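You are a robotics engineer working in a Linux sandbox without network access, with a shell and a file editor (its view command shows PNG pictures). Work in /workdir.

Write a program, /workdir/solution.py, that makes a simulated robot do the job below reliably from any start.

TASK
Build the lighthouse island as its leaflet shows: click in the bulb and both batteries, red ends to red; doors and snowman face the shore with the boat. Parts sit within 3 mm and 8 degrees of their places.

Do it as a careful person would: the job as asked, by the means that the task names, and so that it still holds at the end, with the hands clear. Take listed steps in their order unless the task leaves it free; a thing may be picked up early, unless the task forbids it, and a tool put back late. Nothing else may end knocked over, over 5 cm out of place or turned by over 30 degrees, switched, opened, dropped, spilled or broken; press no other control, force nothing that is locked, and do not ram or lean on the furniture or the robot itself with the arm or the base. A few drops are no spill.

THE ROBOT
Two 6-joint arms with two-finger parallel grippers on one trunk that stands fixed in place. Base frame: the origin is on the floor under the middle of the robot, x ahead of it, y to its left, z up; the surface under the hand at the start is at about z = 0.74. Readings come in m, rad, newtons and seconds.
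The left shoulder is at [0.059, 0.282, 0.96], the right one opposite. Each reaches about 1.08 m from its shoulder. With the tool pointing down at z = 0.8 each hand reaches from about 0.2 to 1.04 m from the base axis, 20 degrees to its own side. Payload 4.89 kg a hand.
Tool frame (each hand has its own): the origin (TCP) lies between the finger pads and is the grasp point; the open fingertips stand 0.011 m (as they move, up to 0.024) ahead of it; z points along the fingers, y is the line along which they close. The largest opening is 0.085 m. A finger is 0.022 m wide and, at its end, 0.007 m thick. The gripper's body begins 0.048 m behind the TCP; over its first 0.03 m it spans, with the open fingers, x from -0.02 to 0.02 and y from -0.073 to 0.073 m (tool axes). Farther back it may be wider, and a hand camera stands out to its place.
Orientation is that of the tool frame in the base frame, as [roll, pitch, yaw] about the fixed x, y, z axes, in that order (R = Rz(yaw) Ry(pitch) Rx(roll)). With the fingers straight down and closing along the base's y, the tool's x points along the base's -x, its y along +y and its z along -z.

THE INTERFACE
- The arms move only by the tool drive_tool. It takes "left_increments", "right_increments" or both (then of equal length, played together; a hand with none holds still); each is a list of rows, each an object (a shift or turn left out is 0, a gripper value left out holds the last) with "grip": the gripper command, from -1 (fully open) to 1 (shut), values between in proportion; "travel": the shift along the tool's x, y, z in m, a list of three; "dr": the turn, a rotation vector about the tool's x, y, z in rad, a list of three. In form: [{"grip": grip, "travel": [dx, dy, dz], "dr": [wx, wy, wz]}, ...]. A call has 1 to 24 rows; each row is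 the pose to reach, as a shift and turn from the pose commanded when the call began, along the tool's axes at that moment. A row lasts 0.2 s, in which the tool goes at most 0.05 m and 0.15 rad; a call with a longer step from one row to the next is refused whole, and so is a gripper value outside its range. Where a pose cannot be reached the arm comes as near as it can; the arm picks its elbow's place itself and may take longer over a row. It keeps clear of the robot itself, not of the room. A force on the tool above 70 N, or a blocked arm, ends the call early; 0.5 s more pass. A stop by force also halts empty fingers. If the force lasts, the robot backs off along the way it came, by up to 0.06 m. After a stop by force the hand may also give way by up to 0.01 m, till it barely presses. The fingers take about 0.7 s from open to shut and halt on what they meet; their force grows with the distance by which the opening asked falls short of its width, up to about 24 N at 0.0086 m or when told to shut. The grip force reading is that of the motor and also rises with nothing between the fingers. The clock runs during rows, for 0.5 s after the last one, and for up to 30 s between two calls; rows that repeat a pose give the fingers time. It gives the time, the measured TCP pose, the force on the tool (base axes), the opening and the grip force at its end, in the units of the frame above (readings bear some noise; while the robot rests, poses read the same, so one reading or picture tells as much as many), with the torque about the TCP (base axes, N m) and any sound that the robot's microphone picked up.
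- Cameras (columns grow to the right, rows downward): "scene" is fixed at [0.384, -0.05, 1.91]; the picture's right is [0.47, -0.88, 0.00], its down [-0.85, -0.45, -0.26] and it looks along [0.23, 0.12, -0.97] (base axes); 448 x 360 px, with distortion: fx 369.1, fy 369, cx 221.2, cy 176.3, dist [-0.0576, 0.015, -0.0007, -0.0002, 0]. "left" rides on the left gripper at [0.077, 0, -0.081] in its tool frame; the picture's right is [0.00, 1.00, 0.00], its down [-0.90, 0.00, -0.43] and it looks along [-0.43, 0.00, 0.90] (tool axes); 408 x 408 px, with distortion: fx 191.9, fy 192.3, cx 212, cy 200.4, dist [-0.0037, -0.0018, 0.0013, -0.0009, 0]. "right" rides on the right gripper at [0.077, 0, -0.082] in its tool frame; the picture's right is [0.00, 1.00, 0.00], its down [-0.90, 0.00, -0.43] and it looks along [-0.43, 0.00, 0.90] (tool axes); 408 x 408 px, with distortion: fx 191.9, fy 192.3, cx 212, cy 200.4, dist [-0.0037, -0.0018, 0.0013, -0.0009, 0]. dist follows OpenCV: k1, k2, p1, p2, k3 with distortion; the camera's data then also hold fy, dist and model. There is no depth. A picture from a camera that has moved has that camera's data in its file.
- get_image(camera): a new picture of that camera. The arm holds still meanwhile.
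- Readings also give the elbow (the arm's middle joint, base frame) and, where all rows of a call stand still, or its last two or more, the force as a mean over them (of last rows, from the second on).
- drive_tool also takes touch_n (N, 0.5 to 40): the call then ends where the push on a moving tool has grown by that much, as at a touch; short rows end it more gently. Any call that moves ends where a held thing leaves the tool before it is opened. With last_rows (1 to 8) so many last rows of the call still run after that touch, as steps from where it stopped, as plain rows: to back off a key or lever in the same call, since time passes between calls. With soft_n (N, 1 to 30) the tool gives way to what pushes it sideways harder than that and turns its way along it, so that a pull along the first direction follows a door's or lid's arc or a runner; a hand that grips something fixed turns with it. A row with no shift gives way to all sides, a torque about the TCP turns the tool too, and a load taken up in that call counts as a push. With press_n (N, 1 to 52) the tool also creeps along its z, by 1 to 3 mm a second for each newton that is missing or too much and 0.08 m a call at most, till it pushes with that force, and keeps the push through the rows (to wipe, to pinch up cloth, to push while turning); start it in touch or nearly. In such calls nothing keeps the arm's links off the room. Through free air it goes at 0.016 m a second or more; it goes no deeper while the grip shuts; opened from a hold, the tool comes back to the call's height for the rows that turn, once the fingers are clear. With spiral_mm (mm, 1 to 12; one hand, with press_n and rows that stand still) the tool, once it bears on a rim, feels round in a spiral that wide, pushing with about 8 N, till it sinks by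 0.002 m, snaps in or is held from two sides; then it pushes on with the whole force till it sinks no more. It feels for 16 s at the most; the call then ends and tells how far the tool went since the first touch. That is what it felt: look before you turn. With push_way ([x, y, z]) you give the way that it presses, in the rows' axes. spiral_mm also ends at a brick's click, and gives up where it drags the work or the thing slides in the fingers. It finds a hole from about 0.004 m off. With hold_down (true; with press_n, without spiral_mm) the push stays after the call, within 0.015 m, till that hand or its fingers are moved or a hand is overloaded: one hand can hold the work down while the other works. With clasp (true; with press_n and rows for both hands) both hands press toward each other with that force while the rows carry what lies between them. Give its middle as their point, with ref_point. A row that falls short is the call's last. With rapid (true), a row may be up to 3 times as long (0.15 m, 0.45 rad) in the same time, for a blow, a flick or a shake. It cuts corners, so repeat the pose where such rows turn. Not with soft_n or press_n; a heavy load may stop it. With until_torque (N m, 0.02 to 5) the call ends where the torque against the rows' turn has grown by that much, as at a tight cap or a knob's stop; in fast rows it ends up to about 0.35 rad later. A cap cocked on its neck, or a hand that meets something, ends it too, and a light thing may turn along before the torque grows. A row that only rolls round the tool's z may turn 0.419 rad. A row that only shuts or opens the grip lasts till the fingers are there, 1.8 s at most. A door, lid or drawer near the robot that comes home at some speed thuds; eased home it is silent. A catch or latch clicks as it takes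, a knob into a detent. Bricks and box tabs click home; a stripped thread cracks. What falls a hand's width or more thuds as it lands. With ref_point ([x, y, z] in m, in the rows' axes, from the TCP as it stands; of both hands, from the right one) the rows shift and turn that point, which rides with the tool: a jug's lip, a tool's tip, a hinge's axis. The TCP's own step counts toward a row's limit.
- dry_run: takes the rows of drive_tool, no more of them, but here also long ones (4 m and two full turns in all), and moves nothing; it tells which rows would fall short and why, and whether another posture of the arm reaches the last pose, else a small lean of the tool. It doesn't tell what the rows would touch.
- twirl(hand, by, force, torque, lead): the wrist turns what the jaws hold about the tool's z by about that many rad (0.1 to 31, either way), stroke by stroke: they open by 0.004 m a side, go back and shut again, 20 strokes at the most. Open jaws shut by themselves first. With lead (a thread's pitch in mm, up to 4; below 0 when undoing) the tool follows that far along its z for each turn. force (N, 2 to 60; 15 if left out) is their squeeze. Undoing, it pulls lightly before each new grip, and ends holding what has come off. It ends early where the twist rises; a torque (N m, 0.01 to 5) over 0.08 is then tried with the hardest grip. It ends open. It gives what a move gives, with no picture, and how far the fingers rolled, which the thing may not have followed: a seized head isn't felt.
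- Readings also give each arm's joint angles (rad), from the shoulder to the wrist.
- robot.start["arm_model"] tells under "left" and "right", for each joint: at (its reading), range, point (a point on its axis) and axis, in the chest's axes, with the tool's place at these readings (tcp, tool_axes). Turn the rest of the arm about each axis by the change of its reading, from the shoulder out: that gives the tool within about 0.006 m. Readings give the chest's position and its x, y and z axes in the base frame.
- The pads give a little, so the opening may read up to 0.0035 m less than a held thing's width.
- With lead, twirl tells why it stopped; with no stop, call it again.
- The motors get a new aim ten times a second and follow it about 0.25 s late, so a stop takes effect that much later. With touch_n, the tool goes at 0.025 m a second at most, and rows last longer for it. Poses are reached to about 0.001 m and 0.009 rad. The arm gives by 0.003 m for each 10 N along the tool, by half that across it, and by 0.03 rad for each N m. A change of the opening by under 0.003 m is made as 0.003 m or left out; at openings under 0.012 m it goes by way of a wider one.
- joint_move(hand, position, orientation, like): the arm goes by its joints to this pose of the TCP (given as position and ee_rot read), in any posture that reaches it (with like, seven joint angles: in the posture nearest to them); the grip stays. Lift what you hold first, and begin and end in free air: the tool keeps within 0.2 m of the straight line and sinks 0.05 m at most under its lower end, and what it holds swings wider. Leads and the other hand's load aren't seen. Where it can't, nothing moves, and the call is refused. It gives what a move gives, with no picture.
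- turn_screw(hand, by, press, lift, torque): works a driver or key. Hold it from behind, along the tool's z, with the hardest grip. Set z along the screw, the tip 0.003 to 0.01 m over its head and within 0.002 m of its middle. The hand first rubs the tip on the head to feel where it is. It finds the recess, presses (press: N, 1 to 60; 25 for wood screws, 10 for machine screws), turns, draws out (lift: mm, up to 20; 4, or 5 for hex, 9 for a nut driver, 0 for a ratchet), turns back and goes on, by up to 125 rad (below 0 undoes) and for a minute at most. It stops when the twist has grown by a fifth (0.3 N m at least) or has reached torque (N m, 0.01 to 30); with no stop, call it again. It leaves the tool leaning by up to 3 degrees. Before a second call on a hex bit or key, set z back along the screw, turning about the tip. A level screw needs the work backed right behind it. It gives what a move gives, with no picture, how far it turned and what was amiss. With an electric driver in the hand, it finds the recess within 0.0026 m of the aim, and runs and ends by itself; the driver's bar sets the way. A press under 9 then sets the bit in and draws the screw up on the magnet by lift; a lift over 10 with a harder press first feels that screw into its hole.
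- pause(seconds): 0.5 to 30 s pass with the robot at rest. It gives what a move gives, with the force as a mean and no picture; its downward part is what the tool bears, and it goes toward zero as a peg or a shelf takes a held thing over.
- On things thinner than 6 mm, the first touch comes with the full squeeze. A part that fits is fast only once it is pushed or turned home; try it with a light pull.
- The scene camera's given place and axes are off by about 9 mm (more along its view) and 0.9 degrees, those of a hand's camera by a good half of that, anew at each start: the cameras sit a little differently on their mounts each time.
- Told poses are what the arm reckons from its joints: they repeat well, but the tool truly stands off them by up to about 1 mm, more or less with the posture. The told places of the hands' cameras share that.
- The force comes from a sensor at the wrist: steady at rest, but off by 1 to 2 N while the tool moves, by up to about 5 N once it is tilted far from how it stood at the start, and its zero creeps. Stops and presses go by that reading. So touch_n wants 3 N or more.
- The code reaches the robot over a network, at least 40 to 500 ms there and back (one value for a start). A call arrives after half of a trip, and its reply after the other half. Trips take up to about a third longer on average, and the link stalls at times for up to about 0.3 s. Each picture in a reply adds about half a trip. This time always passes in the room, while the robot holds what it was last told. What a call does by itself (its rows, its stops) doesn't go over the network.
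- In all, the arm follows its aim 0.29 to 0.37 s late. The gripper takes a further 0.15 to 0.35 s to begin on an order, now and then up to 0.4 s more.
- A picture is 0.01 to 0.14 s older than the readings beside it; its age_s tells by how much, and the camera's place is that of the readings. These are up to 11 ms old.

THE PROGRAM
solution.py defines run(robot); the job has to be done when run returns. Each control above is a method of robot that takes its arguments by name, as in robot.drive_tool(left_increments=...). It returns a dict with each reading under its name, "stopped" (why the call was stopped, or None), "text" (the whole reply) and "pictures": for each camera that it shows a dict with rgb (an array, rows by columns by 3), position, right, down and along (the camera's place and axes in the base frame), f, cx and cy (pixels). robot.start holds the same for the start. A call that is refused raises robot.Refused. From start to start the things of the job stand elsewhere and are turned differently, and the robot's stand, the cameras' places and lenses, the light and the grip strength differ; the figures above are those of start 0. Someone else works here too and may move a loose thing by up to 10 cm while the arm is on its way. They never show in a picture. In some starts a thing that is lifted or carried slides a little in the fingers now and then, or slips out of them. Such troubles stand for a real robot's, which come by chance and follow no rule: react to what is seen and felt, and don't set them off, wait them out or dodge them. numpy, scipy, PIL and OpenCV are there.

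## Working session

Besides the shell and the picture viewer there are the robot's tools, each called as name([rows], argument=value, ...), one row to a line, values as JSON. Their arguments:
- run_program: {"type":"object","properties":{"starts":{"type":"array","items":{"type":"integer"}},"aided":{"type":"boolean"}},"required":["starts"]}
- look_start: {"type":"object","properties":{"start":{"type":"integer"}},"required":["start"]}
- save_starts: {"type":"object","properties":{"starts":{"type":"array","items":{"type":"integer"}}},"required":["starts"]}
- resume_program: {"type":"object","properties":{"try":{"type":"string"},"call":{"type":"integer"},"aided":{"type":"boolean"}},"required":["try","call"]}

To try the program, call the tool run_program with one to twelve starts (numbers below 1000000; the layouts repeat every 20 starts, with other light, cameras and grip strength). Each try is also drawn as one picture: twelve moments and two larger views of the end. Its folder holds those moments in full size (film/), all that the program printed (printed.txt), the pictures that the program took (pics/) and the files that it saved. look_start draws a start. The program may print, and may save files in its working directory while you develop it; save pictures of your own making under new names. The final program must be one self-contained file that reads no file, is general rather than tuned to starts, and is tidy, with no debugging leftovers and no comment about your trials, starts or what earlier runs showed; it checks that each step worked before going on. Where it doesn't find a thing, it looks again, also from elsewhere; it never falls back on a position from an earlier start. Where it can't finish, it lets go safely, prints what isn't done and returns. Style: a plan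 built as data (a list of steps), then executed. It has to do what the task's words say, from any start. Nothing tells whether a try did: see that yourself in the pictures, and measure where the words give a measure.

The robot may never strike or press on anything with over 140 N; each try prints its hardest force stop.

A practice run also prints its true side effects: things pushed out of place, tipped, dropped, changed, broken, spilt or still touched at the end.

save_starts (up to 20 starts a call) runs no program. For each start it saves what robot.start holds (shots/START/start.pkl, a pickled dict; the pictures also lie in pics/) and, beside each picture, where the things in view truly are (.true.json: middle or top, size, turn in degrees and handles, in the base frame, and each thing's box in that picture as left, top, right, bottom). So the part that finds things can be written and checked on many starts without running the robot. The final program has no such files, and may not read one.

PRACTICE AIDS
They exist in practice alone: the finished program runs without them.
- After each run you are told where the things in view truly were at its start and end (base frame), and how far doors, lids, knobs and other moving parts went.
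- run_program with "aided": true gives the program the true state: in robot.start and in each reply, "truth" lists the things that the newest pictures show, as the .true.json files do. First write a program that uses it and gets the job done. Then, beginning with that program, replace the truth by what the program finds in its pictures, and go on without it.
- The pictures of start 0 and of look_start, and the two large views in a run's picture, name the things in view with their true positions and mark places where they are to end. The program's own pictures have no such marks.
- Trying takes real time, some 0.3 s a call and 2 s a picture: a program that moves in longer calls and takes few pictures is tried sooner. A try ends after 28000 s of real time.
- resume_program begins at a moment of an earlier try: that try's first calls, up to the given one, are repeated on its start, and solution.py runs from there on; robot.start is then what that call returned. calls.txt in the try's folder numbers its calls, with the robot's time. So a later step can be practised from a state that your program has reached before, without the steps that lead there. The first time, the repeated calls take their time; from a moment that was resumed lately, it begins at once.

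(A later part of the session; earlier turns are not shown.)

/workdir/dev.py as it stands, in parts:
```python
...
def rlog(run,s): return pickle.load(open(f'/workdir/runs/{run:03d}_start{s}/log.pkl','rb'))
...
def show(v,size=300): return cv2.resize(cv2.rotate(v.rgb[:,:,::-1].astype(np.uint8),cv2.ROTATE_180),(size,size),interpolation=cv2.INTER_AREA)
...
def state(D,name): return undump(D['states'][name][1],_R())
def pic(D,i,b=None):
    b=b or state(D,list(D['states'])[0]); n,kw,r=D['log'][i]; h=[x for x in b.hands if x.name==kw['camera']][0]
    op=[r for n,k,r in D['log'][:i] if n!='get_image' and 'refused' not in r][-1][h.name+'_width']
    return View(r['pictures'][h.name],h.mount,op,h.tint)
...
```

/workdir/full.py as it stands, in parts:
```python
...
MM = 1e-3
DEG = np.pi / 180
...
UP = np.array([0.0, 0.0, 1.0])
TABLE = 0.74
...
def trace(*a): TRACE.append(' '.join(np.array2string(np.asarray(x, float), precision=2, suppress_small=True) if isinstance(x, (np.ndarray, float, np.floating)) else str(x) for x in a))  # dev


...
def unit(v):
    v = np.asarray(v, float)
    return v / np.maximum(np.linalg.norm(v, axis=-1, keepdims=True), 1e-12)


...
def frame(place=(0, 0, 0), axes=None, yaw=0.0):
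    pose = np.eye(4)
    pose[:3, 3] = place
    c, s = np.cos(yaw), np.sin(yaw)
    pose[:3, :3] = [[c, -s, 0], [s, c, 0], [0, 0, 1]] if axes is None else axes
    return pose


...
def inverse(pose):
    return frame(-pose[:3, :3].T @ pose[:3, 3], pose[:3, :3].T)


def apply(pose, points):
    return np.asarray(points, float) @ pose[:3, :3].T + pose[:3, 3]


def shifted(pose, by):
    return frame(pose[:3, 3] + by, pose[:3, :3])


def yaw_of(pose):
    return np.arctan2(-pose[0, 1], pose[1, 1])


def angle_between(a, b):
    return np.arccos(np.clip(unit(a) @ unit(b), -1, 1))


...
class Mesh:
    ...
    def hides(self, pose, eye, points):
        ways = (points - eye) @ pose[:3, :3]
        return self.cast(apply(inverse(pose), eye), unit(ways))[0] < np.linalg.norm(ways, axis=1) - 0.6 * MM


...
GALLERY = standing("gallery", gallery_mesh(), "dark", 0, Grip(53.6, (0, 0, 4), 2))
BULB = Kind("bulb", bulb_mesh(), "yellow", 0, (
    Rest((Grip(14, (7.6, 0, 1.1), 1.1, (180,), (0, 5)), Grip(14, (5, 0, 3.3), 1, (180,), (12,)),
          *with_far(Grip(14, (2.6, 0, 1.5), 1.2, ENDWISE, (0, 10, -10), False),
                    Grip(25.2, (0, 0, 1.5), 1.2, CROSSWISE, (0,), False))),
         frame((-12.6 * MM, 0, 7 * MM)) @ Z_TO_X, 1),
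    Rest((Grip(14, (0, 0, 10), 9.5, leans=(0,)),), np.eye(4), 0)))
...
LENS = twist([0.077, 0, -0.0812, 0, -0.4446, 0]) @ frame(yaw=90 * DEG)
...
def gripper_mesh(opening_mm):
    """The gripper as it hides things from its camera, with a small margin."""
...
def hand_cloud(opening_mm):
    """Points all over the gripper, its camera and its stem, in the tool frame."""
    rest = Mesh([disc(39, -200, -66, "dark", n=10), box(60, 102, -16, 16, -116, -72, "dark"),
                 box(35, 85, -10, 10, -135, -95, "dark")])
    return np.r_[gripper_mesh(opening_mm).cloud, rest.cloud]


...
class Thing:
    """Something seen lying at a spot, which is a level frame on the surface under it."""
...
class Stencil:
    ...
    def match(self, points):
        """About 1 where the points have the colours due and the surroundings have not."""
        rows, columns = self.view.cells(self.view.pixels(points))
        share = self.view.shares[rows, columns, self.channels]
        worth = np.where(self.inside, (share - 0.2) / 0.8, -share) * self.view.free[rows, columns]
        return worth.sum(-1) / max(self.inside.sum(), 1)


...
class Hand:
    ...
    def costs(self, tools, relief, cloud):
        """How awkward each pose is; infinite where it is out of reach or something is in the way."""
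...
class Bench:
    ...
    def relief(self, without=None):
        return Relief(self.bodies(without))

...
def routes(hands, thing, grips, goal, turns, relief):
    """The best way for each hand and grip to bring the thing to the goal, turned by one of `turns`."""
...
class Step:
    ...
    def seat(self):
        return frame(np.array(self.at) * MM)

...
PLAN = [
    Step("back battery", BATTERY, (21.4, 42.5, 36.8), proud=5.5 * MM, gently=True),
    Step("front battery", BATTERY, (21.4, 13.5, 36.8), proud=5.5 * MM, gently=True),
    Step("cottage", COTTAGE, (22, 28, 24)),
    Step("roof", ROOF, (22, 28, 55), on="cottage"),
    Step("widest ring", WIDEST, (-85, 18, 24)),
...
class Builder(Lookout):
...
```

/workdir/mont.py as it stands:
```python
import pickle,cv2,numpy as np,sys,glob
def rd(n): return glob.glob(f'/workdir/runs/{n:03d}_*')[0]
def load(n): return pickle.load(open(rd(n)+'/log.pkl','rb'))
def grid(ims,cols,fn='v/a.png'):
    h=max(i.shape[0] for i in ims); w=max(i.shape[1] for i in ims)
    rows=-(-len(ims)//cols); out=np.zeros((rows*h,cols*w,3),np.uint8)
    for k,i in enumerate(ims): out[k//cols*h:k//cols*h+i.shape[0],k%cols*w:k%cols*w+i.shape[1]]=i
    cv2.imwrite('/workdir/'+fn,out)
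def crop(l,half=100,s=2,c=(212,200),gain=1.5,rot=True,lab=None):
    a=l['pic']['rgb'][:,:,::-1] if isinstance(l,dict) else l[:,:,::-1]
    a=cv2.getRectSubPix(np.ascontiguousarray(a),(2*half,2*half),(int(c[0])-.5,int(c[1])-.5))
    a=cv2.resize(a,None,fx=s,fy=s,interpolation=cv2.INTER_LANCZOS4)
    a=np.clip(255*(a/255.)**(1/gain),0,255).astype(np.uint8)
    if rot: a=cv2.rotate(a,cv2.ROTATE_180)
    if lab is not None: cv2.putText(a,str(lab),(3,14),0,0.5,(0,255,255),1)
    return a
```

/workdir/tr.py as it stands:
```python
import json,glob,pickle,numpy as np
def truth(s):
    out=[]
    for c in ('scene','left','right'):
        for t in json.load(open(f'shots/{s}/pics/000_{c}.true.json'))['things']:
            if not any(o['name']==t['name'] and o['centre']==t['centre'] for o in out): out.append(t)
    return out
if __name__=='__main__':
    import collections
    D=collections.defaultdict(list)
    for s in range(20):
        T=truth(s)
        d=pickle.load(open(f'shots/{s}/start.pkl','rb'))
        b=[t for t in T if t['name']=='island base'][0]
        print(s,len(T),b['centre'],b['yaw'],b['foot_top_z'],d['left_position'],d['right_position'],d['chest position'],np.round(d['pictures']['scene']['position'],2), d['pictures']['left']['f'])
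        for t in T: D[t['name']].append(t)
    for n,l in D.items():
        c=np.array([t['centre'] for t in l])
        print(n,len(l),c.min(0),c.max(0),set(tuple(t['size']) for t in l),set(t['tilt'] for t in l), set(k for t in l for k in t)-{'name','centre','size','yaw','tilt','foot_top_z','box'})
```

```bash
cd /workdir && sed -n 300,580p src/g_job.py; cat dev.py devlog.py ev.sh tt.sh t21.py
```

```text
        trace("held", untwist(inverse(along) @ pose @ inverse(before) @ along)[[0, 1, 5]] / (MM, MM, DEG), support(view, kind.mesh, pose))  # dev
        hand.load = Load(thing, hand.opening, inverse(view.tool) @ pose, view.traced(kind.mesh, pose))

    def follow_load(self, hand, view):
        """Follows a load that has slid in the fingers; tells whether it has not turned in them."""
        load = hand.load
        mesh, due = load.thing.kind.mesh, view.tool @ load.pose
        steady = max(view.agreement(load.outline), support(view, mesh, due))
        trace("load", steady)  # dev
        if steady > 0.55:
            return True
        pivot = frame(apply(view.tool, (0, 0, 0.012)), yaw=yaw_of(view.tool))
        sunk = [pose for pose in locate(view, mesh, due, pivot, (0.0005, 0, 0.012, 0, 0, 0)) if pose[2, 3] < due[2, 3]]
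        turned = [pose for pose in locate(view, mesh, due, pivot, (0.006, 0, 0.012, 0, 0.5, 0))
                  if np.linalg.norm(untwist(inverse(due) @ pose)[3:]) > 5 * DEG]
        gains = [support(view, mesh, pose) - steady - doubt
                 for poses, doubt in ((sunk, 0.18), (turned, 0.36)) for pose in poses]
        if max(gains, default=0) <= 0:
            return True
        best = int(np.argmax(gains))
        pose = (sunk + turned)[best]
        trace("  SLID", gains[best], untwist(inverse(pivot) @ pose @ inverse(due) @ pivot)[[0, 2, 4]] / (MM, MM, DEG))  # dev
        load.pose, load.outline = inverse(view.tool) @ pose, view.traced(mesh, pose)
        return best < len(sunk)

    def carry(self, hand, goal):
        """Brings the load to where the camera sees both it and its goal. A level hand looks from both sides of it."""
        relief, tool = self.bench.relief(), goal @ inverse(hand.load.pose)
        if is_level(tool):
            choices = [[shifted(tool, side * aside * tool[:3, 1] + up * UP)
                        for aside, up in ((0.07, 0.035), (0.075, 0.06), (0.085, 0.09))] for side in (1, -1)]
            choices.sort(key=lambda stands: gap(stands[0], hand.tool))
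        else:
            choices = [[shifted(tool, goal[:3, 3] - apply(tool, LENS[:3, 3] + distance * unit((slant, 0, 1))))
                        for distance in (0.14, 0.165, 0.19, 0.23, 0.28) for slant in (-0.22, -0.4, 0)]]
        views = []
        for stands in choices:
            costs = hand.costs(np.array(stands), relief, hand.cloud()) + 0.7 * np.arange(len(stands))
            if np.isfinite(costs.min()):
                hand.travel(stands[costs.argmin()], relief)
                views.insert(0, hand.look())
        if not views:
            raise Trouble(f"the place for the {hand.load.thing.kind.name} cannot be seen")
        return views

    def put_down(self, hand, rest=None, first=()):
        """Sets the load down on bare table, at the given spots if it can; by default the way it lay."""
        load, relief = hand.load, self.bench.relief()
        kind, rest = load.thing.kind, rest or load.thing.rest

        def tool_for(spot):
            tool = spot @ rest.pose @ inverse(load.pose)
            return shifted(tool, max(0, TABLE + MM - apply(tool, hand.cloud())[:, 2].min()) * UP)

        def spots():
            yield from first
            for spot in self.bench.free_spots(hand.tool[:3, 3])[:8]:
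                turned = [spot @ frame(yaw=yaw * DEG) for yaw in range(0, 360, 30)]
                tools = np.array([tool_for(each) for each in turned])
                costs = hand.costs(tools, relief, hand.cloud()) + 0.3 * hand.turning(tools)
                if np.isfinite(costs.min()):
                    yield turned[costs.argmin()]

        for spot in spots():
            view = self.carry(hand, spot @ rest.pose)[0]
            self.follow_load(hand, view)
            if is_bare(view, spot, [(kind.mesh, view.tool @ load.pose)]):
                hand.approach(shifted(tool_for(spot), 0.025 * UP), relief)
                hand.lower(shifted(tool_for(spot), -0.005 * UP), gently=True)
                trace("put down", kind.name, spot[:2, 3], (hand.tool - tool_for(spot))[2, 3] / MM)  # dev
                hand.let_go(SLACK)
                self.bench.add([Thing(kind, rest, spot, 1.0)])
                return
        raise Trouble(f"there is no room to put the {kind.name} down")

    def restage(self, thing, suits):
        """Moves the thing to a free spot, in its usual rest and turned so that it suits; tells whether it could."""
        relief, rest = self.bench.relief(thing), thing.kind.rests[0]
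        for spot in self.bench.free_spots(thing.spot[:3, 3])[:8]:
            turns = [turn for turn in np.arange(0, 360, 30) * DEG
                     if suits(replace(thing, rest=rest, spot=spot @ frame(yaw=turn)))]
            found = list(routes(self.hands, thing, thing.rest.grips, spot @ rest.pose, turns, relief)) if turns else []
            if found:
                route = min(found, key=lambda r: r.cost)
                trace("restage", thing.kind.name, route.hand.name, route.cost, spot[:2, 3])  # dev
                self.pick(route, thing)
                self.put_down(route.hand, rest, [spot @ frame(yaw=route.turn)])
                return True
        return False

    def take_aim(self, step, route):
        """Brings the load before its seat, and finds that in a picture of both."""
        hand, load, bench, turn = route.hand, route.hand.load, self.bench, frame(yaw=route.turn)
        for _ in range(3):
            views = self.carry(hand, bench.island @ step.seat @ turn)
            if not self.follow_load(hand, views[0]):
                raise Trouble(f"the {step.name} has turned in the fingers")
            seat = self.find_seat(step, views, [(step.kind.mesh, view.tool @ load.pose) for view in views])
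            if seat is not None:
                return seat @ turn
            tool = shifted(bench.island @ step.seat @ turn @ inverse(load.pose), step.proud * UP)
            if np.isinf(hand.costs(tool[None], bench.relief(), jaw_cloud(route.grip, RELEASE))[0]):
                break
        raise Trouble("the island has been moved")

    def set_in(self, step, route):
        """Lowers the load into its seat. From a rim it is tried again close by; from anything higher, aimed anew."""
        hand, load, bench, seat = route.hand, route.hand.load, self.bench, None
        for _ in range(4):
            before, seat = seat, self.take_aim(step, route)
            hand.clicked = False
            if before is None or gap(before, seat) > 1.5 * MM:
                nudges = iter(np.array(step.nudges) * MM)
            for k, nudge in enumerate(islice(nudges, 5)):
                goal = shifted(seat, frame(yaw=yaw_of(hand.tool))[:3, :2] @ nudge) @ inverse(load.pose)
                if k:
                    raised = shifted(hand.aim, 0.008 * UP)
                    hand.arrive(hand.line(raised, shifted(goal, (raised - goal)[2, 3] * UP)))
                else:
                    hand.approach(shifted(goal, 0.022 * UP), bench.relief())
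                hand.lower(shifted(goal, (step.proud - 2.5 * MM) * UP), step.gently)
                stop = hand.stopped  # dev
                view = hand.look()
                if not is_level(goal) and not self.follow_load(hand, view):
                    raise Trouble(f"the {step.name} has turned in the fingers")
                height = (view.tool @ load.pose - seat)[2, 3] - step.proud
                trace("set", step.name, k, height / MM, (view.tool - goal)[:2, 3] / MM, hand.force, bool(stop), hand.clicked, lean_of(goal) / DEG, nudge / MM)  # dev
                if height < step.drop:
                    hand.let_go(RELEASE + MM)
                    bench.built[step] = inverse(bench.island) @ seat
                    bench.doubted.add(step)
                    bench.unclicked = step if step.proud else None
                    return
                if height > 12 * MM:
                    break
        raise Trouble(f"the {step.name} does not go in")

    def press(self, step):
        """Presses the part with shut fingers till it has clicked."""
        hand, relief = self.active, self.bench.relief()
        seat = self.bench.island @ self.bench.built[step]
        tips = np.array([*seat[:2, 3], apply(seat, step.kind.mesh.points)[:, 2].max() + tip_length(0)])
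        tools = np.array([tool_pose(tips, yaw_of(seat) + yaw * DEG) for yaw in (0, 90, 180, 270)])
        costs = hand.costs(frame(0.008 * UP) @ tools, relief, hand.cloud(0)) + 0.3 * hand.turning(tools)
        tool = tools[costs.argmin()]
        hand.travel(shifted(tool, 0.04 * UP), relief)
        hand.look()  # dev
        hand.set_opening(0)
        hand.arrive(hand.line(shifted(tool, 0.012 * UP)))
        hand.lower(shifted(tool, -0.002 * UP), gently=True)
        trace("touch", (hand.tool - tool)[:3, 3] / MM, hand.force, hand.clicked)  # dev
        for force in (12, 20, 28):
            hand.drive([hand.aim] * 5, press_n=force)
            trace("press", (hand.tool - tool)[:3, 3] / MM, hand.force, hand.clicked)  # dev
            height = (hand.tool - tool)[2, 3]
            if hand.clicked or height < -4 * MM:
                break
        hand.aim = hand.tool
        hand.arrive(hand.line(shifted(tool, 0.035 * UP)))
        self.bench.unclicked = None
        if not hand.clicked and not -4 * MM < height < step.proud / 2:
            self.bench.loosen(step, shifted(seat, max(height, 0) * UP))
            raise Trouble(f"the {step.name} does not click in")

    def fit(self, step):
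        """One go at a step: it sets the part in, or else moves things so that the next go can."""
        thing, bench = self.find(step.kind), self.bench
        if step.kind.front and not thing.faced and thing.rest is step.kind.upright:
            thing = self.face(thing)
        relief, seat = bench.relief(thing), shifted(bench.island @ step.seat, step.proud * UP)
        unfaced = step.kind.front and not thing.faced

        def ways(lying):
            return [] if unfaced else list(routes(self.hands, lying, lying.rest.finals, seat, step.turns, relief))

        found = ways(thing)
        if found:
            route = min(found, key=lambda r: r.cost + 0.5 * (r.hand is not self.active))
            trace("route", route.hand.name, route.cost, yaw_of(thing.spot @ route.grasp) / DEG, lean_of(route.grasp) / DEG, route.turn / DEG, route.slack / MM)  # dev
            self.pick(route, thing)
            self.set_in(step, route)
        elif not self.restage(thing, lambda lying: unfaced or ways(lying)):
            near = sorted((other for other in bench.loose if other is not thing), key=lambda t: gap(t.spot, thing.spot))
            if not any(gap(other.spot, thing.spot) < 0.1 and self.restage(other, bool) for other in near[:3]):
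                bench.forget(thing)
                raise Trouble(f"the {step.kind.name} cannot be got at", thing.spot[:3, 3])

    def check(self, step):
        """Looks at a built part, from more sides if in doubt. One that is seen out of place counts as loose again."""
        bench, kind, wrong = self.bench, step.kind, 0
        for aside in (0, 70, -70):
            due = bench.island @ bench.built[step]
            heading = yaw_of(due) + (90 + aside / 4) * DEG if kind.front else yaw_of(self.active.tool) + aside * DEG
            view = self.look_at(apply(due, kind.mesh.middle), 0.16, leans=(20, 30, 10, 0),
                                yaws=heading + np.array([0, 15, -15, 30, -30]) * DEG)
            if view is None or (step.on is None and not self.follow_island([view])):
                continue
            pose, score = self.find_built(step, [view])
            miss = untwist(inverse(bench.island @ bench.built[step]) @ pose)
            trace("check", step.name, miss[[0, 1, 5]] / (MM, MM, DEG), score)  # dev
            if score < 0.4:
                continue
            right = np.linalg.norm(miss[:2]) < 2.7 * MM and abs(miss[5]) < 4.5 * DEG
            if kind.front:
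                turn, clarity, in_view = find_front(view, kind, pose, bench.buildings(step))
                if not in_view[0] and clarity < kind.front.sure:
                    continue
                right &= clarity > 0.35 and abs(turn) < 5 * DEG
            if right:
                bench.built[step] = inverse(bench.island) @ pose
                return
            wrong += 1
            if wrong > 1 and not step.proud:
                bench.loosen(step, pose)
                raise Trouble(f"the {step.name} is out of place")
        trace("CHECK FAILED")  # dev
        if self.recover_island() > 4 * MM:
            raise Trouble("the island has been moved")
        for place in self.places():
            self.sweep([place], fallen=True, also=kind)
            strays = sum(thing.kind is kind and thing.score > bench.SURE for thing in bench.loose)
            if strays > sum(other.kind is kind for other in PLAN if other not in bench.built):
                del bench.built[step]
                raise Trouble(f"the {step.name} has not stayed in its place", bench.island[:3, 3])

    def work(self):
        """Takes the steps in order, each till it is done and checked. After trouble it looks at what has changed."""
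        bench, goes, places = self.bench, Counter(), []
        while bench.undone() and max(goes.values(), default=0) < 12:
            step = bench.undone()[0]
            goes[step] += 1
            self.mark(step)  # dev
            try:
                if self.active.load:
                    self.put_down(self.active)
                while places:
                    self.sweep([places.pop()], fallen=True)
                if step not in bench.built:
                    self.fit(step)
                elif step is bench.unclicked:
                    self.press(step)
                else:
                    self.check(step)
                    bench.doubted.remove(step)
            except Missing:
                raise
            except Trouble as trouble:
                print(f"{step.name}: {trouble}")
                trace("TROUBLE", trouble)  # dev
                if trouble.place is not None:
                    places.append(trouble.place)
                    if np.linalg.norm((trouble.place - bench.island[:3, 3])[:2]) < 0.17:
                        bench.doubt()

    def mark(self, step): pass  # dev
    def leave(self):
        """Puts down what is still held and takes both hands away from the work."""
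        for hand in sorted(self.hands, key=lambda h: h is not self.active):
            try:
                if hand.load:
                    self.put_down(hand)
                self.park(hand)
            except Trouble as trouble:
                print(trouble)


def run(robot):
    builder = Builder(robot)
    robot.builder = builder  # dev
    try:
        builder.survey()
        trace("loose", [(t.kind.name, round(float(t.score), 2)) for t in builder.bench.loose])  # dev
        builder.work()
        if not builder.bench.undone():
            builder.bench.doubt()
            builder.work()
    except Trouble as trouble:
        print(trouble)
    builder.leave()
    left = [step.name for step in builder.bench.undone()]
    print("Not done: " + ", ".join(left) if left else "The lighthouse island is built.")
# offline helpers on top of full.py
from full import *
import pickle,glob,json
from mont import grid,crop,load
np.set_printoptions(precision=3,suppress=True,linewidth=160)
def overlay(v,items,size=400,half=None,gain=1.4,rot=True,covers=(),c=None,lab=None):
    us=[];U=[]
    for m,T in items:
        us.append(v.outline(m,T,covers,spacing=2).pixels); U.append(v.pixels(apply(T,m.points)))
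    if c is None:
        U=np.concatenate(U); c=np.round((U.min(0)+U.max(0))/2).astype(int)
        if half is None: half=min(260,int((U.max(0)-U.min(0)).max()/2*1.2+8))
    s=size/(2*half+1)
    a=cv2.getRectSubPix(np.ascontiguousarray(v.rgb[:,:,::-1].astype(np.uint8)),(2*half+1,2*half+1),(float(c[0]),float(c[1])))
    a=cv2.resize(a,(size,size),interpolation=cv2.INTER_LANCZOS4); a=np.clip(255*(a/255.)**(1/gain),0,255).astype(np.uint8)
    for u in us:
        for p in (u-c+half+0.5)*s-0.5: cv2.circle(a,tuple(np.round(p*16).astype(int).tolist()),9,(0,255,255),-1,cv2.LINE_AA,4)
    a=cv2.rotate(a,cv2.ROTATE_180) if rot else a
    if lab is not None: cv2.putText(a,str(lab),(3,14),0,0.45,(255,255,255),1)
    return a
M0=dict(left=twist(np.array([-5.71,-1.55,-.87,4.8,3.3,10.8])*1e-3),right=twist(np.array([3.15,5.16,-4.68,5.8,7.3,3.3])*1e-3))
def P(x,y,w=0,z=740): return frame(np.array([x,y,z])*MM,yaw=w*DEG)
K0=dict(base=(ISLAND,P(646.3,70.7,44.7)),r1=(WIDEST,P(581.3,403.9)),r2=(WIDE,P(953.5,420.9)),r3=(MEDIUM,P(666.5,462)),r4=(NARROW,P(506.6,320.6)),r5=(NARROWEST,P(849.4,213.6)),gal=(GALLERY,P(762.6,363.9)),dome=(DOME,P(841.9,401.2)),pane=(PANE,P(927.3,317.5)),cot=(COTTAGE,P(639.9,-185.1,161.3)),roof=(ROOF,P(745.2,-168.5,-97.2)),trunk=(TRUNK,P(784.1,-371.7)),snow=(SNOWMAN,P(852.6,-225.1,142)),boat=(BOAT,P(866.9,-118.1,84.1)),bat=(BATTERY,P(838.6,27.6,76.3)),bulb=(BULB,P(886.1,-39.8,165.9)),crown=(CROWN,P(659.8,-299.5,-154.4)))
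def rlog(run,s): return pickle.load(open(f'/workdir/runs/{run:03d}_start{s}/log.pkl','rb'))
def views_of(D,mounts=None):
    st=D['log'][0][2]; tint={h:View(st['pictures'][h],np.eye(4),OPEN).tint for h in ('left','right')}; out=[]
    for tag,h,i in D['views']:
        v=View(D['log'][i][2]['pictures'][h],np.eye(4) if mounts is None else mounts[h],OPEN,tint[h]); v.tag,v.hand,v.truth=tag,h,D['log'][i][2].get('truth'); out.append(v)
    return out
def show(v,size=300): return cv2.resize(cv2.rotate(v.rgb[:,:,::-1].astype(np.uint8),cv2.ROTATE_180),(size,size),interpolation=cv2.INTER_AREA)
NAMES={'widest tower ring':WIDEST,'wide tower ring':WIDE,'medium tower ring':MEDIUM,'narrow tower ring':NARROW,'narrowest tower ring':NARROWEST,'lighthouse gallery':GALLERY,'lantern pane':PANE,'lantern dome':DOME,'keeper cottage':COTTAGE,'cottage roof':ROOF,'palm trunk':TRUNK,'palm crown':CROWN,'little rowboat':BOAT,'beacon bulb':BULB,'sand snowman':SNOWMAN}
def prepared(run,s):
    D=rlog(run,s); V=views_of(D); O=V[:3]; b=Bench()
    places=[v.on_level([p],TABLE)[0] for v in O for p,_ in seeds(v,'sand',6)[:2]]
    sc,I=find_large(O,ISLAND,[p for p in places if abs(p[1])<.6 and p[0]<1.1],np.arange(12)*30*DEG)
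    sl,Lf=find_large(O[1:],LEAFLET,[np.array([x,y,TABLE]) for x in (.7,.85,1.0) for y in (-.15,.15)],np.array([-10,0,10])*DEG)
    for h in ('left','right'):
        M,I=calibrate([v for v in V if v.hand==h and v.tag=='cal'],I)
        for v in V:
            if v.hand==h: v.mount(M)
    b.island=I; b.leaflet=refine(LEAFLET.mesh,Lf,O,[.02,.02,0,0,0,.1],reaches=(10,8,6,4,3,2))
    return b,V
from devlog import undump
class _R: pass
def state(D,name): return undump(D['states'][name][1],_R())
def pic(D,i,b=None):
    b=b or state(D,list(D['states'])[0]); n,kw,r=D['log'][i]; h=[x for x in b.hands if x.name==kw['camera']][0]
    op=[r for n,k,r in D['log'][:i] if n!='get_image' and 'refused' not in r][-1][h.name+'_width']
    return View(r['pictures'][h.name],h.mount,op,h.tint)
def pics(D,a,b): return [i for i in range(a,min(b+1,len(D['log']))) if D['log'][i][0]=='get_image']
def calls(D,a,b):
    for i,(n,kw,r) in enumerate(D['log']):
        if a<=i<=b:
            if n!='drive_tool' or 'refused' in r: print(i,n,r.get('refused','')); continue
            k=[k for k in kw if 'increments' in k][0]; h=k.split('_')[0]
            print(i,h[0],len(kw[k]),(np.array(kw[k][-1]['travel'])*1e3).round(1),{a:b for a,b in kw.items() if a!=k},r['clock'],(np.array(r[h+'_position'])*1e3).round(1),r[h+'_ft_force'],r[h+'_ft_torque'],r[h+'_width'],(r['stopped'] or '')[:60],r['text'].split('heard')[1][:30] if 'heard' in r['text'] else '')
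# development only: records every reply of the robot, and the builder's state at each step
import pickle,time,io,traceback,sys
import full
class Logged:
    def __init__(s,robot):
        s.r=robot; s.start=robot.start; s.Refused=robot.Refused; s.log=[('start',{},robot.start)]; s.t0=time.time()
    def __getattr__(s,name):
        f=getattr(s.r,name)
        def call(**kw):
            try: r=f(**kw)
            except s.Refused as e: s.log.append((name,kw,{'refused':str(e)})); raise
            s.log.append((name,kw,r))
            if name=='get_image': full.TRACE.append('    [pic %d %s]'%(len(s.log)-1,kw['camera']))
            return r
        return call
    def save(s,**extra):
        pickle.dump(dict(log=s.log,wall=(s.t0,time.time()),**extra),open('log.pkl','wb'))
        open('trace.txt','w').write('\n'.join(full.TRACE)+'\n')
def registry():
    R={}
    for n,k in vars(full).items():
        if isinstance(k,full.Kind):
            R["K"+n]=k; R["M"+n]=k.mesh
            for i,r in enumerate(k.rests): R['R%s%d'%(n,i)]=r
    for s in full.PLAN: R['S'+s.name]=s
    return R
def dump(b):
    R={id(v):k for k,v in registry().items()}; R[id(b.hands[0].robot)]='robot'; f=io.BytesIO()
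    class P(pickle.Pickler):
        def persistent_id(s,o): return R.get(id(o))
    P(f).dump(b); return f.getvalue()
def undump(data,robot):
    R=registry(); R['robot']=robot
    class U(pickle.Unpickler):
        def persistent_load(s,k): return R[k]
    return U(io.BytesIO(data)).load()
#!/bin/bash
# ev.sh run : events of all starts
for d in runs/$(printf %03d $1)_start*; do echo "-- ${d##*_}"; awk '/^==/{st=$0;next} /^    \[pic/{p=$2;next} /TROUBLE|DROP|SLID|FAILED|NOT DONE|anew|restage|Error|^set .* [1-9][0-9]* -?[0-9]+\.[0-9]* \[/{ if($0!=last) print "  " substr(st,4) " #" p ": " $0; last=$0}' $d/trace.txt | tr -s ' ' | cut -c1-130 | head -${2:-14}; done
#!/bin/bash
# tt.sh run start from to : trace between two step names, pics inlined
f=runs/$(printf %03d $1)_start$2/trace.txt
awk -v a="== $3" -v b="== $4" 'index($0,a)==1{p=1} p&&b!="== "&&index($0,b)==1{p=0} p' $f | sed 's/^    \[pic \([0-9]*\) \(.\).*/#\1\2/' | tr -s ' ' | awk '/^#/{printf "%s ",$0;next}{print}'
from dev import *
from tr import truth
import time,sys
class RB:
    def __init__(s,n): s.start=pickle.load(open(f'shots/{n}/start.pkl','rb'))
for s in range(20):
    b=Builder(RB(s)); T=truth(s); B=b.bench
    for t in T:
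        sp=frame((*t['centre'][:2],TABLE),yaw=t['yaw']*DEG)
        if t['name']=='island base': B.island=sp
        elif t['name'] in NAMES: k=NAMES[t['name']]; B.loose.append(Thing(k,k.rests[0],sp,1,True))
    rng=np.random.default_rng(s)
    for k in (BATTERY,BATTERY,BULB,SNOWMAN):
        sp=B.free_spots(np.array([.8,0,TABLE]))[rng.integers(4)]; B.loose.append(Thing(k,k.rests[0],sp@frame(yaw=rng.uniform(0,6.28)),1,True))
    out=[]; t0=time.time()
    for st in PLAN:
        th=B.best(st.kind)
        if th is not None:
            R=list(routes(b.hands,th,th.rest.finals,shifted(B.island@st.seat,st.proud*UP),st.turns,B.relief(th)))
            if not R: out.append('NO:'+st.name)
            elif st.kind in(BULB,BOAT,SNOWMAN):
                r=min(R,key=lambda r:r.cost); g=B.island@st.seat@frame(yaw=r.turn)@inverse(th.rest.pose)@r.grasp
                out.append('%s %s %.1f y%.0f l%.0f'%(st.name,r.hand.name[0],r.cost,yaw_of(g)/DEG,lean_of(g)/DEG))
            B.forget(th)
        B.built[st]=st.seat
    print(s,'%.0f %.1fs'%(yaw_of(B.island)/DEG,time.time()-t0),' | '.join(out))
```

```bash
cd /workdir && ./tt.sh 18 34 "bulb" "dome" | cut -c1-200 | head -50; cat t33.py | head -50
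```

```text
== bulb 238
route right 4.31 20.99 5. 255. 14.
#240r refind bulb 0.7 [ 1.4 -2.15] -1.39
gripped bulb 14.1 [-0.3 -0.22 -1.09] [ 0.1 -0.3 -0.3]
#243r held [ 0.17 -0.1 0. ] 0.74
#245r load 0.78
under [-2.14 4. 0. ] 0.74
#248r set bulb 0 5.43 [0.44 0.36] [1. 0.4 2.8] True False -84.91 [0. 0.]
#251r set bulb 1 5.41 [ 0.33 -0.39] [1.2 0. 2.4] True False -84.91 [-1.3 0. ]
#254r set bulb 2 5.31 [0.25 0.08] [1.4 0.5 3. ] True False -84.91 [1.3 0. ]
#257r set bulb 3 5.01 [ 0.86 -0.47] [1.3 0. 3.2] True False -84.91 [0. 1.2]
#260r set bulb 4 5.32 [ 0.01 -0.17] [0.6 0.3 3. ] True False -84.91 [ 0. -1.2]
#262r load 0.78
under [-2.96 4.07 0. ] 0.76
#265r set bulb 0 -2.77 [ 0.46 -0.43] [0.4 0.6 1.3] False False -84.91 [-2.6 0. ]
#268r touch [ 0.25 0.03 -1.19] [-0.4 -0.2 2.5] False
press [ 0.65 0.43 -1.59] [-1.7 -0.4 12. ] False
press [ 0.55 0.83 -1.79] [-1.8 -0.7 20.2] False
press [ 0.85 0.73 -1.89] [-2.6 0. 29.2] False
lag 0 [ 0.34 -0.34 12.99] [0.49 0.29 0.1 ]
lag 1 [ 0.16 -0.26 12.79] [0.61 0.4 0.1 ]
#279r check bulb [-0.23 -2.56 -0. ] 0.78
== pane 279
route left 1.39 -30. -0. 345. 14.
#282l refind pane 0.76 [-1.25 0.48] 0.
gripped pane 33.9 [-0.18 0.3 -0.13] [ 0.3 -0.2 0.8]
#285l held [ 0.02 -0.14 0. ] 0.75
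#287l load 0.74
under [ 1.39 -0.42 0. ] 0.62
#290l load 0.74
set pane 0 6.08 [-0.33 0.87] [0.1 0.4 2.5] True False 0.09 [0. 0.]
#293l load 0.62
set pane 1 4.96 [-0.14 -0.25] [ 0.3 -0.6 2. ] True False 0.09 [-1.3 0. ]
#296l load 0.6
set pane 2 5.53 [-0.28 0.56] [-0.3 0.6 2.2] True False 0.09 [1.3 0. ]
#299l load 0.5
set pane 3 5.37 [ 0.28 -0.13] [ 0.5 -0.5 1.5] True False 0.09 [0. 1.2]
#302l load 0.51
set pane 4 5.46 [-0.6 0.39] [ 0.6 -0.4 1.8] True False 0.09 [ 0. -1.2]
#304l load 0.53
under [ 2.01 -1.26 0. ] 0.6
#307l load 0.49
set pane 0 5.25 [-0.06 -0.11] [0.5 0. 2. ] True False 0.09 [-2.6 0. ]
#310l load 0.49
set pane 1 5.9 [-0.51 -0.03] [0.1 0.2 2.1] True False 0.09 [2.6 0. ]
#313l load 0.51
set pane 2 6.1 [ 0.11 -0.18] [-0.1 0.6 2.4] True False 0.09 [1.5 1.6]
#316l load 0.51
set pane 3 5.34 [-0.12 -0.17] [ 0.9 -0.4 2.4] True False 0.09 [-1.5 -1.6]
#319l load 0.47
from dev import *
from scipy.spatial import ConvexHull
for k in (WIDEST,NARROWEST,GALLERY,DOME,CROWN,BOAT,ROOF,SNOWMAN,TRUNK,BULB):
    m=k.mesh; a,b,c=m.points[m.faces.T]; vol=(np.cross(a,b)*c).sum(1)/6; com=((a+b+c)/4*vol[:,None]).sum(0)/vol.sum()
    H=ConvexHull(m.points); N=H.equations
    # roll-out: steepest descent of the height of the centre of mass from random directions
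    rng=np.random.default_rng(0); d=unit(rng.normal(size=(1500,3))); P_=m.points[H.vertices]-com
    for it in range(2500):
        s=P_[(d@P_.T).argmax(1)]; d=unit(d-(0.01 if it<2000 else 0.002)*unit(s-(s*d).sum(1)[:,None]*d))
    tilt=np.degrees(np.arccos(-d[:,2])); az=np.degrees(np.arctan2(abs(d[:,1]),d[:,0]))
    key=[(int(round(t/4)*4),int(round(z/10)*10) if k.symmetry in(1,2) and 5<t<175 else 0) for t,z in zip(tilt,az)]
    print(k.name,(com/MM).round(1),[(kk,round(n/15)) for kk,n in Counter(key).most_common(9) if n>12])
```

```bash
cd /workdir && for r in 17 18; do for d in runs/0${r}_start*; do s=${d##*start}; echo "$r/$s: $(./tt.sh $r $s bulb pane | grep -E 'set bulb|touch|press|check bulb' | sed 's/#[0-9]*[lr] //; s/\[[^]]*\] \[[^]]*\] True/T/' | awk '/^set/{printf "set%s=%s(%s) ",$3,$4,($0~/False False/?"nostop":""); next} /^touch|^press/{gsub(/[\[\]]/," "); printf "%s %s/%s/%s ",substr($1,1,1),$4,$7,substr($8,1,1); next} {printf "%s ",$0}' | cut -c1-200)"; done; done; for s in 21 23; do ./tt.sh 18 $s "back battery" cottage | grep -E "set |touch|press" ; done
```

```text
17/10: set0=0.94() t 0.68/0.7/2 p -0.02/12.5/2 p -1.02/19.8/3 check bulb [-0.42 -0.47 0. ] 0.76 
17/12: set0=1.14() t 0.91/1.4/2 p 0.31/11.5/2 p -0.79/20.8/3 check bulb [ 0.3 -0.02 0. ] 0.8 
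17/13: set0=0.29() t -0.2/1.3/1 p -0.9/12.5/1 p -1.9/15.5/2 check bulb [0.5 1.82 0. ] 0.79 
17/14: set0=0.54() t 0.41/4.7/1 p 0.01/11.3/1 p -1.29/20.2/2 check bulb [ 0.05 -0.54 -0. ] 0.86 
17/15: set0=0.95() t 0.67/0.7/2 p -0.13/12./2 p -1.13/21.3/3 check bulb [0.27 0.24 0. ] 0.83 
17/16: set0=2.() t 1.18/0.1/1 p -0.22/12.2/2 check bulb [ 0.16 0.85 -0. ] 0.78 
17/17: set0=-0.66() t 0.92/1.9/1 p 0.42/11./1 p -0.98/20.9/2 check bulb [0.36 2.27 0. ] 0.84 
17/18: set0=2.3() t 1.15/2.6/0 p 0.55/11.3/0 p -0.65/21.3/1 check bulb [0.77 0.86 0. ] 0.85 
17/19: set0=1.03() t 1.02/1.2/1 p 0.42/11.4/1 p -0.78/22.4/2 check bulb [-0.31 -0.28 0. ] 0.79 
17/7: set0=1.22() t 0.85/2.1/0 p 0.35/11.5/0 p -0.95/15.7/1 check bulb [-0.08 0.08 0. ] 0.81 
17/8: set0=1.58() t 0.73/0.5/0 p 0.03/12.6/0 p -0.87/21.2/1 check bulb [ 0.26 -0.3 0. ] 0.77 
17/9: set0=1.41() t 0.65/1.2/1 p 0.15/11.4/1 p -0.85/20.5/2 check bulb [0.46 0.39 0. ] 0.8 
18/20: 
18/21: set0=-0.49() t 1.38/1.8/F p 0.98/11.7/F p // check bulb [-0.32 1.36 -0. ] 0.83 
18/22: 
18/23: set0=-0.37() t 0.72/1.8/F p 0.22/11.2/F p // check bulb [0.19 0.39 0. ] 0.84 
18/24: set0=5.61() set1=5.2() set2=5.4() set3=4.99() set4=4.73() set0=2.65() t -2.05/-0.2/F p -7.35/12.7/F 
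18/25: set0=-0.14() t 0.93/1.7/F p 0.23/11.8/F p // check bulb [0.08 0.17 0. ] 0.8 
18/26: set0=-1.34(nostop) t -0.17/3.1/F p -0.57/11./F p // check bulb [-0.4 -0.04 -0. ] 0.83 
18/31: set0=-0.84() t 1.47/1./F p 0.87/12.6/F p // check bulb [0.71 1.4 0. ] 0.83 
18/34: set0=5.43() set1=5.41() set2=5.31() set3=5.01() set4=5.32() set0=-2.77(nostop) t -1.19/2.5/F p -1.59/12./F p -1.79/20.2/F p -1.89/29.2/F check bulb [-0.23 -2.56 -0. ] 0.78 check bulb [-1.1 3.43 0. ] 0
18/36: set0=-1.39(nostop) t 0.5/1.3/F p -0.4/11.6/F p // check bulb [ 0.43 -0.03 -0. ] 0.83 
set back battery 0 0.97 [0.58 0.02] [-2.1 0.3 0.6] True False 20.03 [0. 0.]
#61r touch [ 0.22 -0.11 4.53] [-1.3 -0.3 1.1] False
press [ 0.22 0.59 -0.47] [-1.8 -1.3 9.1] True
set front battery 0 0.36 [ 0.28 -0.07] [-0.8 -0.6 -0.7] True False 0.27 [0. 0.]
#86r touch [-0.08 0.38 4.48] [-1.1 -0.4 1. ] False
press [ 0.02 0.48 -0.82] [-1.4 -0.3 10.3] True
set back battery 0 1.14 [ 0.45 -0.07] [-0.5 -0.4 0.6] True False 20.07 [0. 0.]
#62r touch [0.14 0.17 5.31] [-0.8 0.6 1.2] False
press [0.44 0.17 0.31] [-0.1 2. 6. ] True
set front battery 0 0.5 [ 0.02 -0.23] [0.4 0.2 1.7] True False 0.07 [0. 0.]
#91l touch [0.55 0.32 5.41] [0.5 0. 1.6] False
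press [0.85 0.12 0.61] [-0.8 0.9 9.4] True
```

```bash
cd /workdir && cat > t34.py <<'E'
from dev import *
from tr import truth
class RB:
    def __init__(s,n): s.start=pickle.load(open(f'shots/{n}/start.pkl','rb'))
CH=[(sl,a*s,d) for sl,a in((-.85,.6),(-.65,.45),(-.55,.33),(-.4,.2),(-.3,0)) for s in((1,-1) if a else (1,)) for d in(.16,.19,.23)]
vis={}
for s in range(20):
    b=Builder(RB(s)); T=truth(s); B=b.bench
    for t in T:
        if t['name']=='island base': B.island=frame((*t['centre'][:2],TABLE),yaw=t['yaw']*DEG)
    B.leaflet=frame((1.0,0,TABLE))
    for st in PLAN[:10]: B.built[st]=st.seat
    st=PLAN[10]; rng=np.random.default_rng(s); out=[]
    for rep in range(3):
        sp=frame((rng.uniform(.45,.85),rng.choice([-.3,.3]),TABLE),yaw=rng.uniform(0,6.28)); th=Thing(BULB,BULB.rests[0],sp,1)
        rel=B.relief(); R=list(routes(b.hands,th,th.rest.finals,shifted(B.island@st.seat,st.proud*UP),st.turns,rel))
        if not R: out.append('-'); continue
        r=min(R,key=lambda r:r.cost); goal=B.island@st.seat@frame(yaw=r.turn); lp=inverse(r.grasp)@th.rest.pose; tool=goal@inverse(lp)
        S=np.array([shifted(tool,goal[:3,3]-apply(tool,LENS[:3,3]+d*unit((sl,a,1)))) for sl,a,d in CH])
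        c=r.hand.costs(S,rel,np.r_[hand_cloud(14),apply(lp,BULB.mesh.cloud)])
        if not vis:
            G=B.island@PLAN[9].seat
            for ch,t in zip(CH,S):
                eye=apply(t,LENS[:3,3]); pts=apply(G,GALLERY.mesh.cloud); q=apply(inverse(t@LENS),pts); inp=(abs(q[:,:2]/q[:,2:])<0.98).all(1)
                v=(~gripper_mesh(14).hides(t,eye,pts)&~BULB.mesh.hides(t@lp,eye,pts)&inp).mean(); vis[ch]=v
                print(ch,'vis %.2f'%v,'off',((t-tool)[:3,3]@frame(yaw=yaw_of(tool))[:3,:3]/MM).round(0),'elev %.0f'%(90-angle_between(eye-goal[:3,3],UP)/DEG))
        out.append(''.join('#' if np.isfinite(x) else '.' for x in c))
    print(s,*out)
E
python t34.py
```

```text
(-0.85, 0.6, 0.16) vis 0.92 off [  9. -67.  -3.] elev 40
(-0.85, 0.6, 0.19) vis 0.94 off [ 28. -79.  17.] elev 40
(-0.85, 0.6, 0.23) vis 1.00 off [ 53. -96.  43.] elev 40
(-0.85, -0.6, 0.16) vis 0.92 off [ 9. 67. -3.] elev 40
(-0.85, -0.6, 0.19) vis 0.96 off [28. 79. 17.] elev 40
(-0.85, -0.6, 0.23) vis 1.00 off [53. 96. 43.] elev 40
(-0.65, 0.45, 0.16) vis 1.00 off [ 24. -56. -14.] elev 35
(-0.65, 0.45, 0.19) vis 1.00 off [ 46. -67.   3.] elev 35
(-0.65, 0.45, 0.23) vis 1.00 off [ 76. -81.  26.] elev 35
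(-0.65, -0.45, 0.16) vis 1.00 off [ 24.  56. -14.] elev 35
(-0.65, -0.45, 0.19) vis 1.00 off [46. 67.  3.] elev 35
(-0.65, -0.45, 0.23) vis 1.00 off [76. 81. 26.] elev 35
(-0.55, 0.33, 0.16) vis 1.00 off [ 34. -44. -21.] elev 32
(-0.55, 0.33, 0.19) vis 1.00 off [ 58. -53.  -5.] elev 32
(-0.55, 0.33, 0.23) vis 1.00 off [ 90. -64.  17.] elev 32
(-0.55, -0.33, 0.16) vis 1.00 off [ 34.  44. -21.] elev 32
(-0.55, -0.33, 0.19) vis 1.00 off [58. 53. -5.] elev 32
(-0.55, -0.33, 0.23) vis 1.00 off [90. 64. 17.] elev 32
(-0.4, 0.2, 0.16) vis 1.00 off [ 47. -29. -35.] elev 26
(-0.4, 0.2, 0.19) vis 1.00 off [ 73. -35. -22.] elev 26
(-0.4, 0.2, 0.23) vis 1.00 off [108. -42.  -4.] elev 26
(-0.4, -0.2, 0.16) vis 1.00 off [ 47.  29. -35.] elev 26
(-0.4, -0.2, 0.19) vis 1.00 off [ 73.  35. -22.] elev 26
(-0.4, -0.2, 0.23) vis 1.00 off [108.  42.  -4.] elev 26
(-0.3, 0, 0.16) vis 1.00 off [ 55.  -0. -47.] elev 22
(-0.3, 0, 0.19) vis 1.00 off [ 83.  -0. -36.] elev 22
(-0.3, 0, 0.23) vis 1.00 off [120.  -0. -21.] elev 22
0 ...###...###...###...##.#.. ###...###...###...##....... ...###...###...###...##.#..
1 #####.#####.#####.#####.##. #####.#####.#####.#####.##. ####..####..####..####..##.
2 ###...###...###...##....... ###...###...###...##....... #..####..####..#####.######
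3 #..####..####..#####.###### ####..####..##.#..#........ #..####..####..#####.######
4 - #####.#####.#####.#####.### ...###...###...###...#####.
5 #..###...##....##....#..... #..###...##....##....#..... ...###...###...####..#####.
6 ...###...###...###...####.. ...###...###...###...###... ...###...###...##....#.....
7 #..##.#..#.....#........... #####.#####.####..##.#..#.. #..##.#..#.....#...........
8 ...###...###...###...##.... ...###...###...###...##.... ...###...###...###...##....
9 ...###...###...###...####.. ########################### ...###...###...###...####..
10 ...###...#................. ...###...###...###...####.. ...###...#.................
11 ####..####..####..####..##. ####..####..####..####..##. ...###...###...####..####..
12 ...###...###...###...#####. ...###...###...###...#####. ...###...###...###...#####.
13 ...###...###...####..#####. ...###...###...####..#####. -
14 ...###...###...###...####.. ...###...##....##....#..... ...###...##....##....#.....
15 #..####..####..####..#####. #..####..####..####..#####. #..####..####..####..#####.
16 ...###...###...##....#..... ###...###...##....#........ ###...###...##....#........
17 ###...###..################ #..####..####..#####.###### #..####..####..#####.######
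18 ...###...###...###...#####. ...###...###...###...#####. ...###...###...###...#####.
19 ########################### ####..##....##....#........ ####..##....##....#........
```

```bash
cd /workdir && python - <<'E'
import glob,re,ast,collections,numpy as np
S=collections.defaultdict(list); R=collections.defaultdict(list)
for f in glob.glob('runs/01[78]_start*/trace.txt'):
    for l in open(f):
        if l.startswith('loose'):
            for k,s in ast.literal_eval(l[6:]): S[k].append(s)
        m=re.match(r'refind (\D+) ([\d.]+)',l)
        if m: R[m[1]].append(float(m[2]))
for k in S: print(k.ljust(15),len(S[k]),np.percentile(S[k],[0,10,50,90]).round(2),len(R[k]),np.percentile(R[k],[0,10,50,90]).round(2))
E
grep -h -B1 -A3 "slipped" runs/018_start*/trace.txt | cut -c1-150 | head -60
```

```text
dome            22 [0.59 0.68 0.8  0.85] 18 [0.65 0.69 0.73 0.78]
roof            22 [0.78 0.78 0.83 0.86] 23 [0.64 0.7  0.79 0.81]
pane            23 [0.34 0.64 0.8  0.83] 28 [0.2  0.24 0.78 0.81]
medium ring     22 [0.6  0.68 0.76 0.84] 33 [0.3  0.38 0.72 0.83]
bulb            22 [0.6  0.66 0.74 0.78] 22 [0.4  0.67 0.73 0.76]
narrow ring     23 [0.38 0.61 0.73 0.78] 21 [0.6  0.65 0.71 0.81]
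narrowest ring  22 [0.66 0.67 0.74 0.78] 20 [0.65 0.71 0.78 0.85]
widest ring     22 [0.66 0.71 0.76 0.8 ] 98 [0.   0.64 0.77 0.82]
wide ring       23 [0.34 0.65 0.73 0.77] 22 [0.59 0.62 0.72 0.81]
palm crown      44 [0.59 0.64 0.7  0.75] 36 [0.58 0.63 0.7  0.73]
palm trunk      44 [0.57 0.6  0.66 0.71] 36 [0.58 0.61 0.66 0.71]
battery         44 [0.55 0.62 0.66 0.72] 48 [0.   0.47 0.59 0.73]
cottage         22 [0.51 0.57 0.64 0.73] 62 [0.52 0.59 0.68 0.75]
boat            22 [0.39 0.42 0.55 0.67] 17 [0.45 0.49 0.57 0.68]
snowman         22 [0.52 0.53 0.58 0.65] 70 [0.1  0.43 0.59 0.67]
gallery         22 [0.4  0.5  0.57 0.64] 20 [0.35 0.41 0.46 0.55]
held [ 0.06  0.31 -0.35] 0.79
PRINT roof: the roof slipped out of the fingers
TROUBLE the roof slipped out of the fingers
== cottage 121
    [pic 123 right]
    [pic 126 left]
--
held [-0.14  0.32  0.  ] 0.9
PRINT medium ring: the medium ring slipped out of the fingers
TROUBLE the medium ring slipped out of the fingers
    [pic 186 left]
    [pic 188 left]
    [pic 190 left]
--
held [-0.08  0.44  0.  ] 0.81
PRINT medium ring: the medium ring slipped out of the fingers
TROUBLE the medium ring slipped out of the fingers
== roof 162
    [pic 164 right]
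    [pic 166 right]
--
TROUBLE the medium ring does not go in
PRINT the medium ring slipped out of the fingers
PRINT Not done: medium ring, narrow ring, narrowest ring, gallery, bulb, pane, dome, back palm trunk, front palm trunk, back palm crown, front palm cr
--
under [ 2.07 -0.28  0.  ] 0.67
PRINT bulb: the bulb slipped out of the fingers
TROUBLE the bulb slipped out of the fingers
== roof 257
    [pic 259 right]
    [pic 261 right]
--
held [-0.28  0.06 -0.46] 0.68
PRINT boat: the boat slipped out of the fingers
TROUBLE the boat slipped out of the fingers
    [pic 355 right]
    [pic 357 right]
    [pic 359 right]
--
held [-0.23  0.01  0.09] 0.55
PRINT back battery: the battery slipped out of the fingers
TROUBLE the battery slipped out of the fingers
    [pic 57 left]
route right 6.29 91.42 -0. 0. 14.
lag 0 [-0.98 -0.16 -2.74] [-0.02 -0.11  0.  ]
--
held [ 0.28 -0.09  0.  ] 0.78
PRINT pane: the pane slipped out of the fingers
TROUBLE the pane slipped out of the fingers
== roof 442
    [pic 445 right]
    [pic 447 right]
```

```bash
cd /workdir && ./tt.sh 18 22 "medium ring" "" | cut -c1-170 | head -30; ./tt.sh 18 26 "boat" "" | cut -c1-170 | head -8
```

```text
== medium ring 156
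route right 3.66 90. -0. 75. 14.
#158r refind medium ring 0.8 [-0.97 -0.05] 0.
gripped medium ring 47.3 [ 0.15 0.12 -0.6 ] [-0.1 0.7 1.2]
#161r held [-0.08 0.44 0. ] 0.81
PRINT medium ring: the medium ring slipped out of the fingers
TROUBLE the medium ring slipped out of the fingers
== roof 162
#164r #166r check roof [-0.36 1.55 0.08] 0.89
== wide ring 166
#168r check wide ring [ 0.31 -0.03 0. ] 0.89
== medium ring 168
#170r #172r #174r #176r #178r #180r #182r #184r #187l #189l #191l #193l #195l #197l #199l #201l #203l #205l #207l #209l #211l #213l #215l #218r #220r #222r #224r #226r #2
#251l refind medium ring 0.3 [ 2.58 -2.74] 0.
gripped medium ring 49.3 [0.6 0.23 0.07] [ 0.2 -0.2 0.8]
#254l held [ 0.76 -0.03 0. ] 0.21
#256l load 0.55
under [-0.62 0.65 0. ] 0.82
#259l load 0.54
set medium ring 0 7.18 [-0.22 -0.49] [ 0.4 -0.4 2.7] True False -0.13 [0. 0.]
#262l load 0.49
set medium ring 1 6.99 [-0.12 -0.44] [-0.2 0.3 1.8] True False -0.13 [-1.3 0. ]
#265l load 0.46
set medium ring 2 7.2 [-0.07 -0.22] [ 0.3 -0.1 1.3] True False -0.13 [1.3 0. ]
#268l load 0.51
set medium ring 3 7.12 [0.07 0.03] [-0.4 -0.4 2.1] True False -0.13 [0. 1.2]
#271l load 0.52
set medium ring 4 6.94 [-0.28 -0.06] [ 0.2 -0.1 2.4] True False -0.13 [ 0. -1.2]
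#273l load 0.51
under [-0.6 0.86 0. ] 0.8
== boat 336
restage boat right 9.66 [ 0.52 -0.34]
#338r refind boat 0.62 [-0.07 -0.05] -0.24
gripped boat 58.9 [-0.33 -0.28 -0.3 ] [ 0.2 -1. -0.1]
#341r held [ 0.22 -0.04 -0.2 ] 0.62
#343r load 0.88
put down boat [ 0.52 -0.34] -0.82
route right 3.99 150. -0. 0. 14.
```

```bash
cd /workdir && cat > t35.py <<'E'
from dev import *
D=rlog(18,22); b=state(D,'end'); out=[]
for i in (251,254,256,259): out.append(show(pic(D,i,b),400))
D=rlog(18,26); b=state(D,'end')
for i in (355,357): out.append(show(pic(D,i,b),400))
grid(out,3)
E
python t35.py; ls v/a.png
```

```text
v/a.png
```

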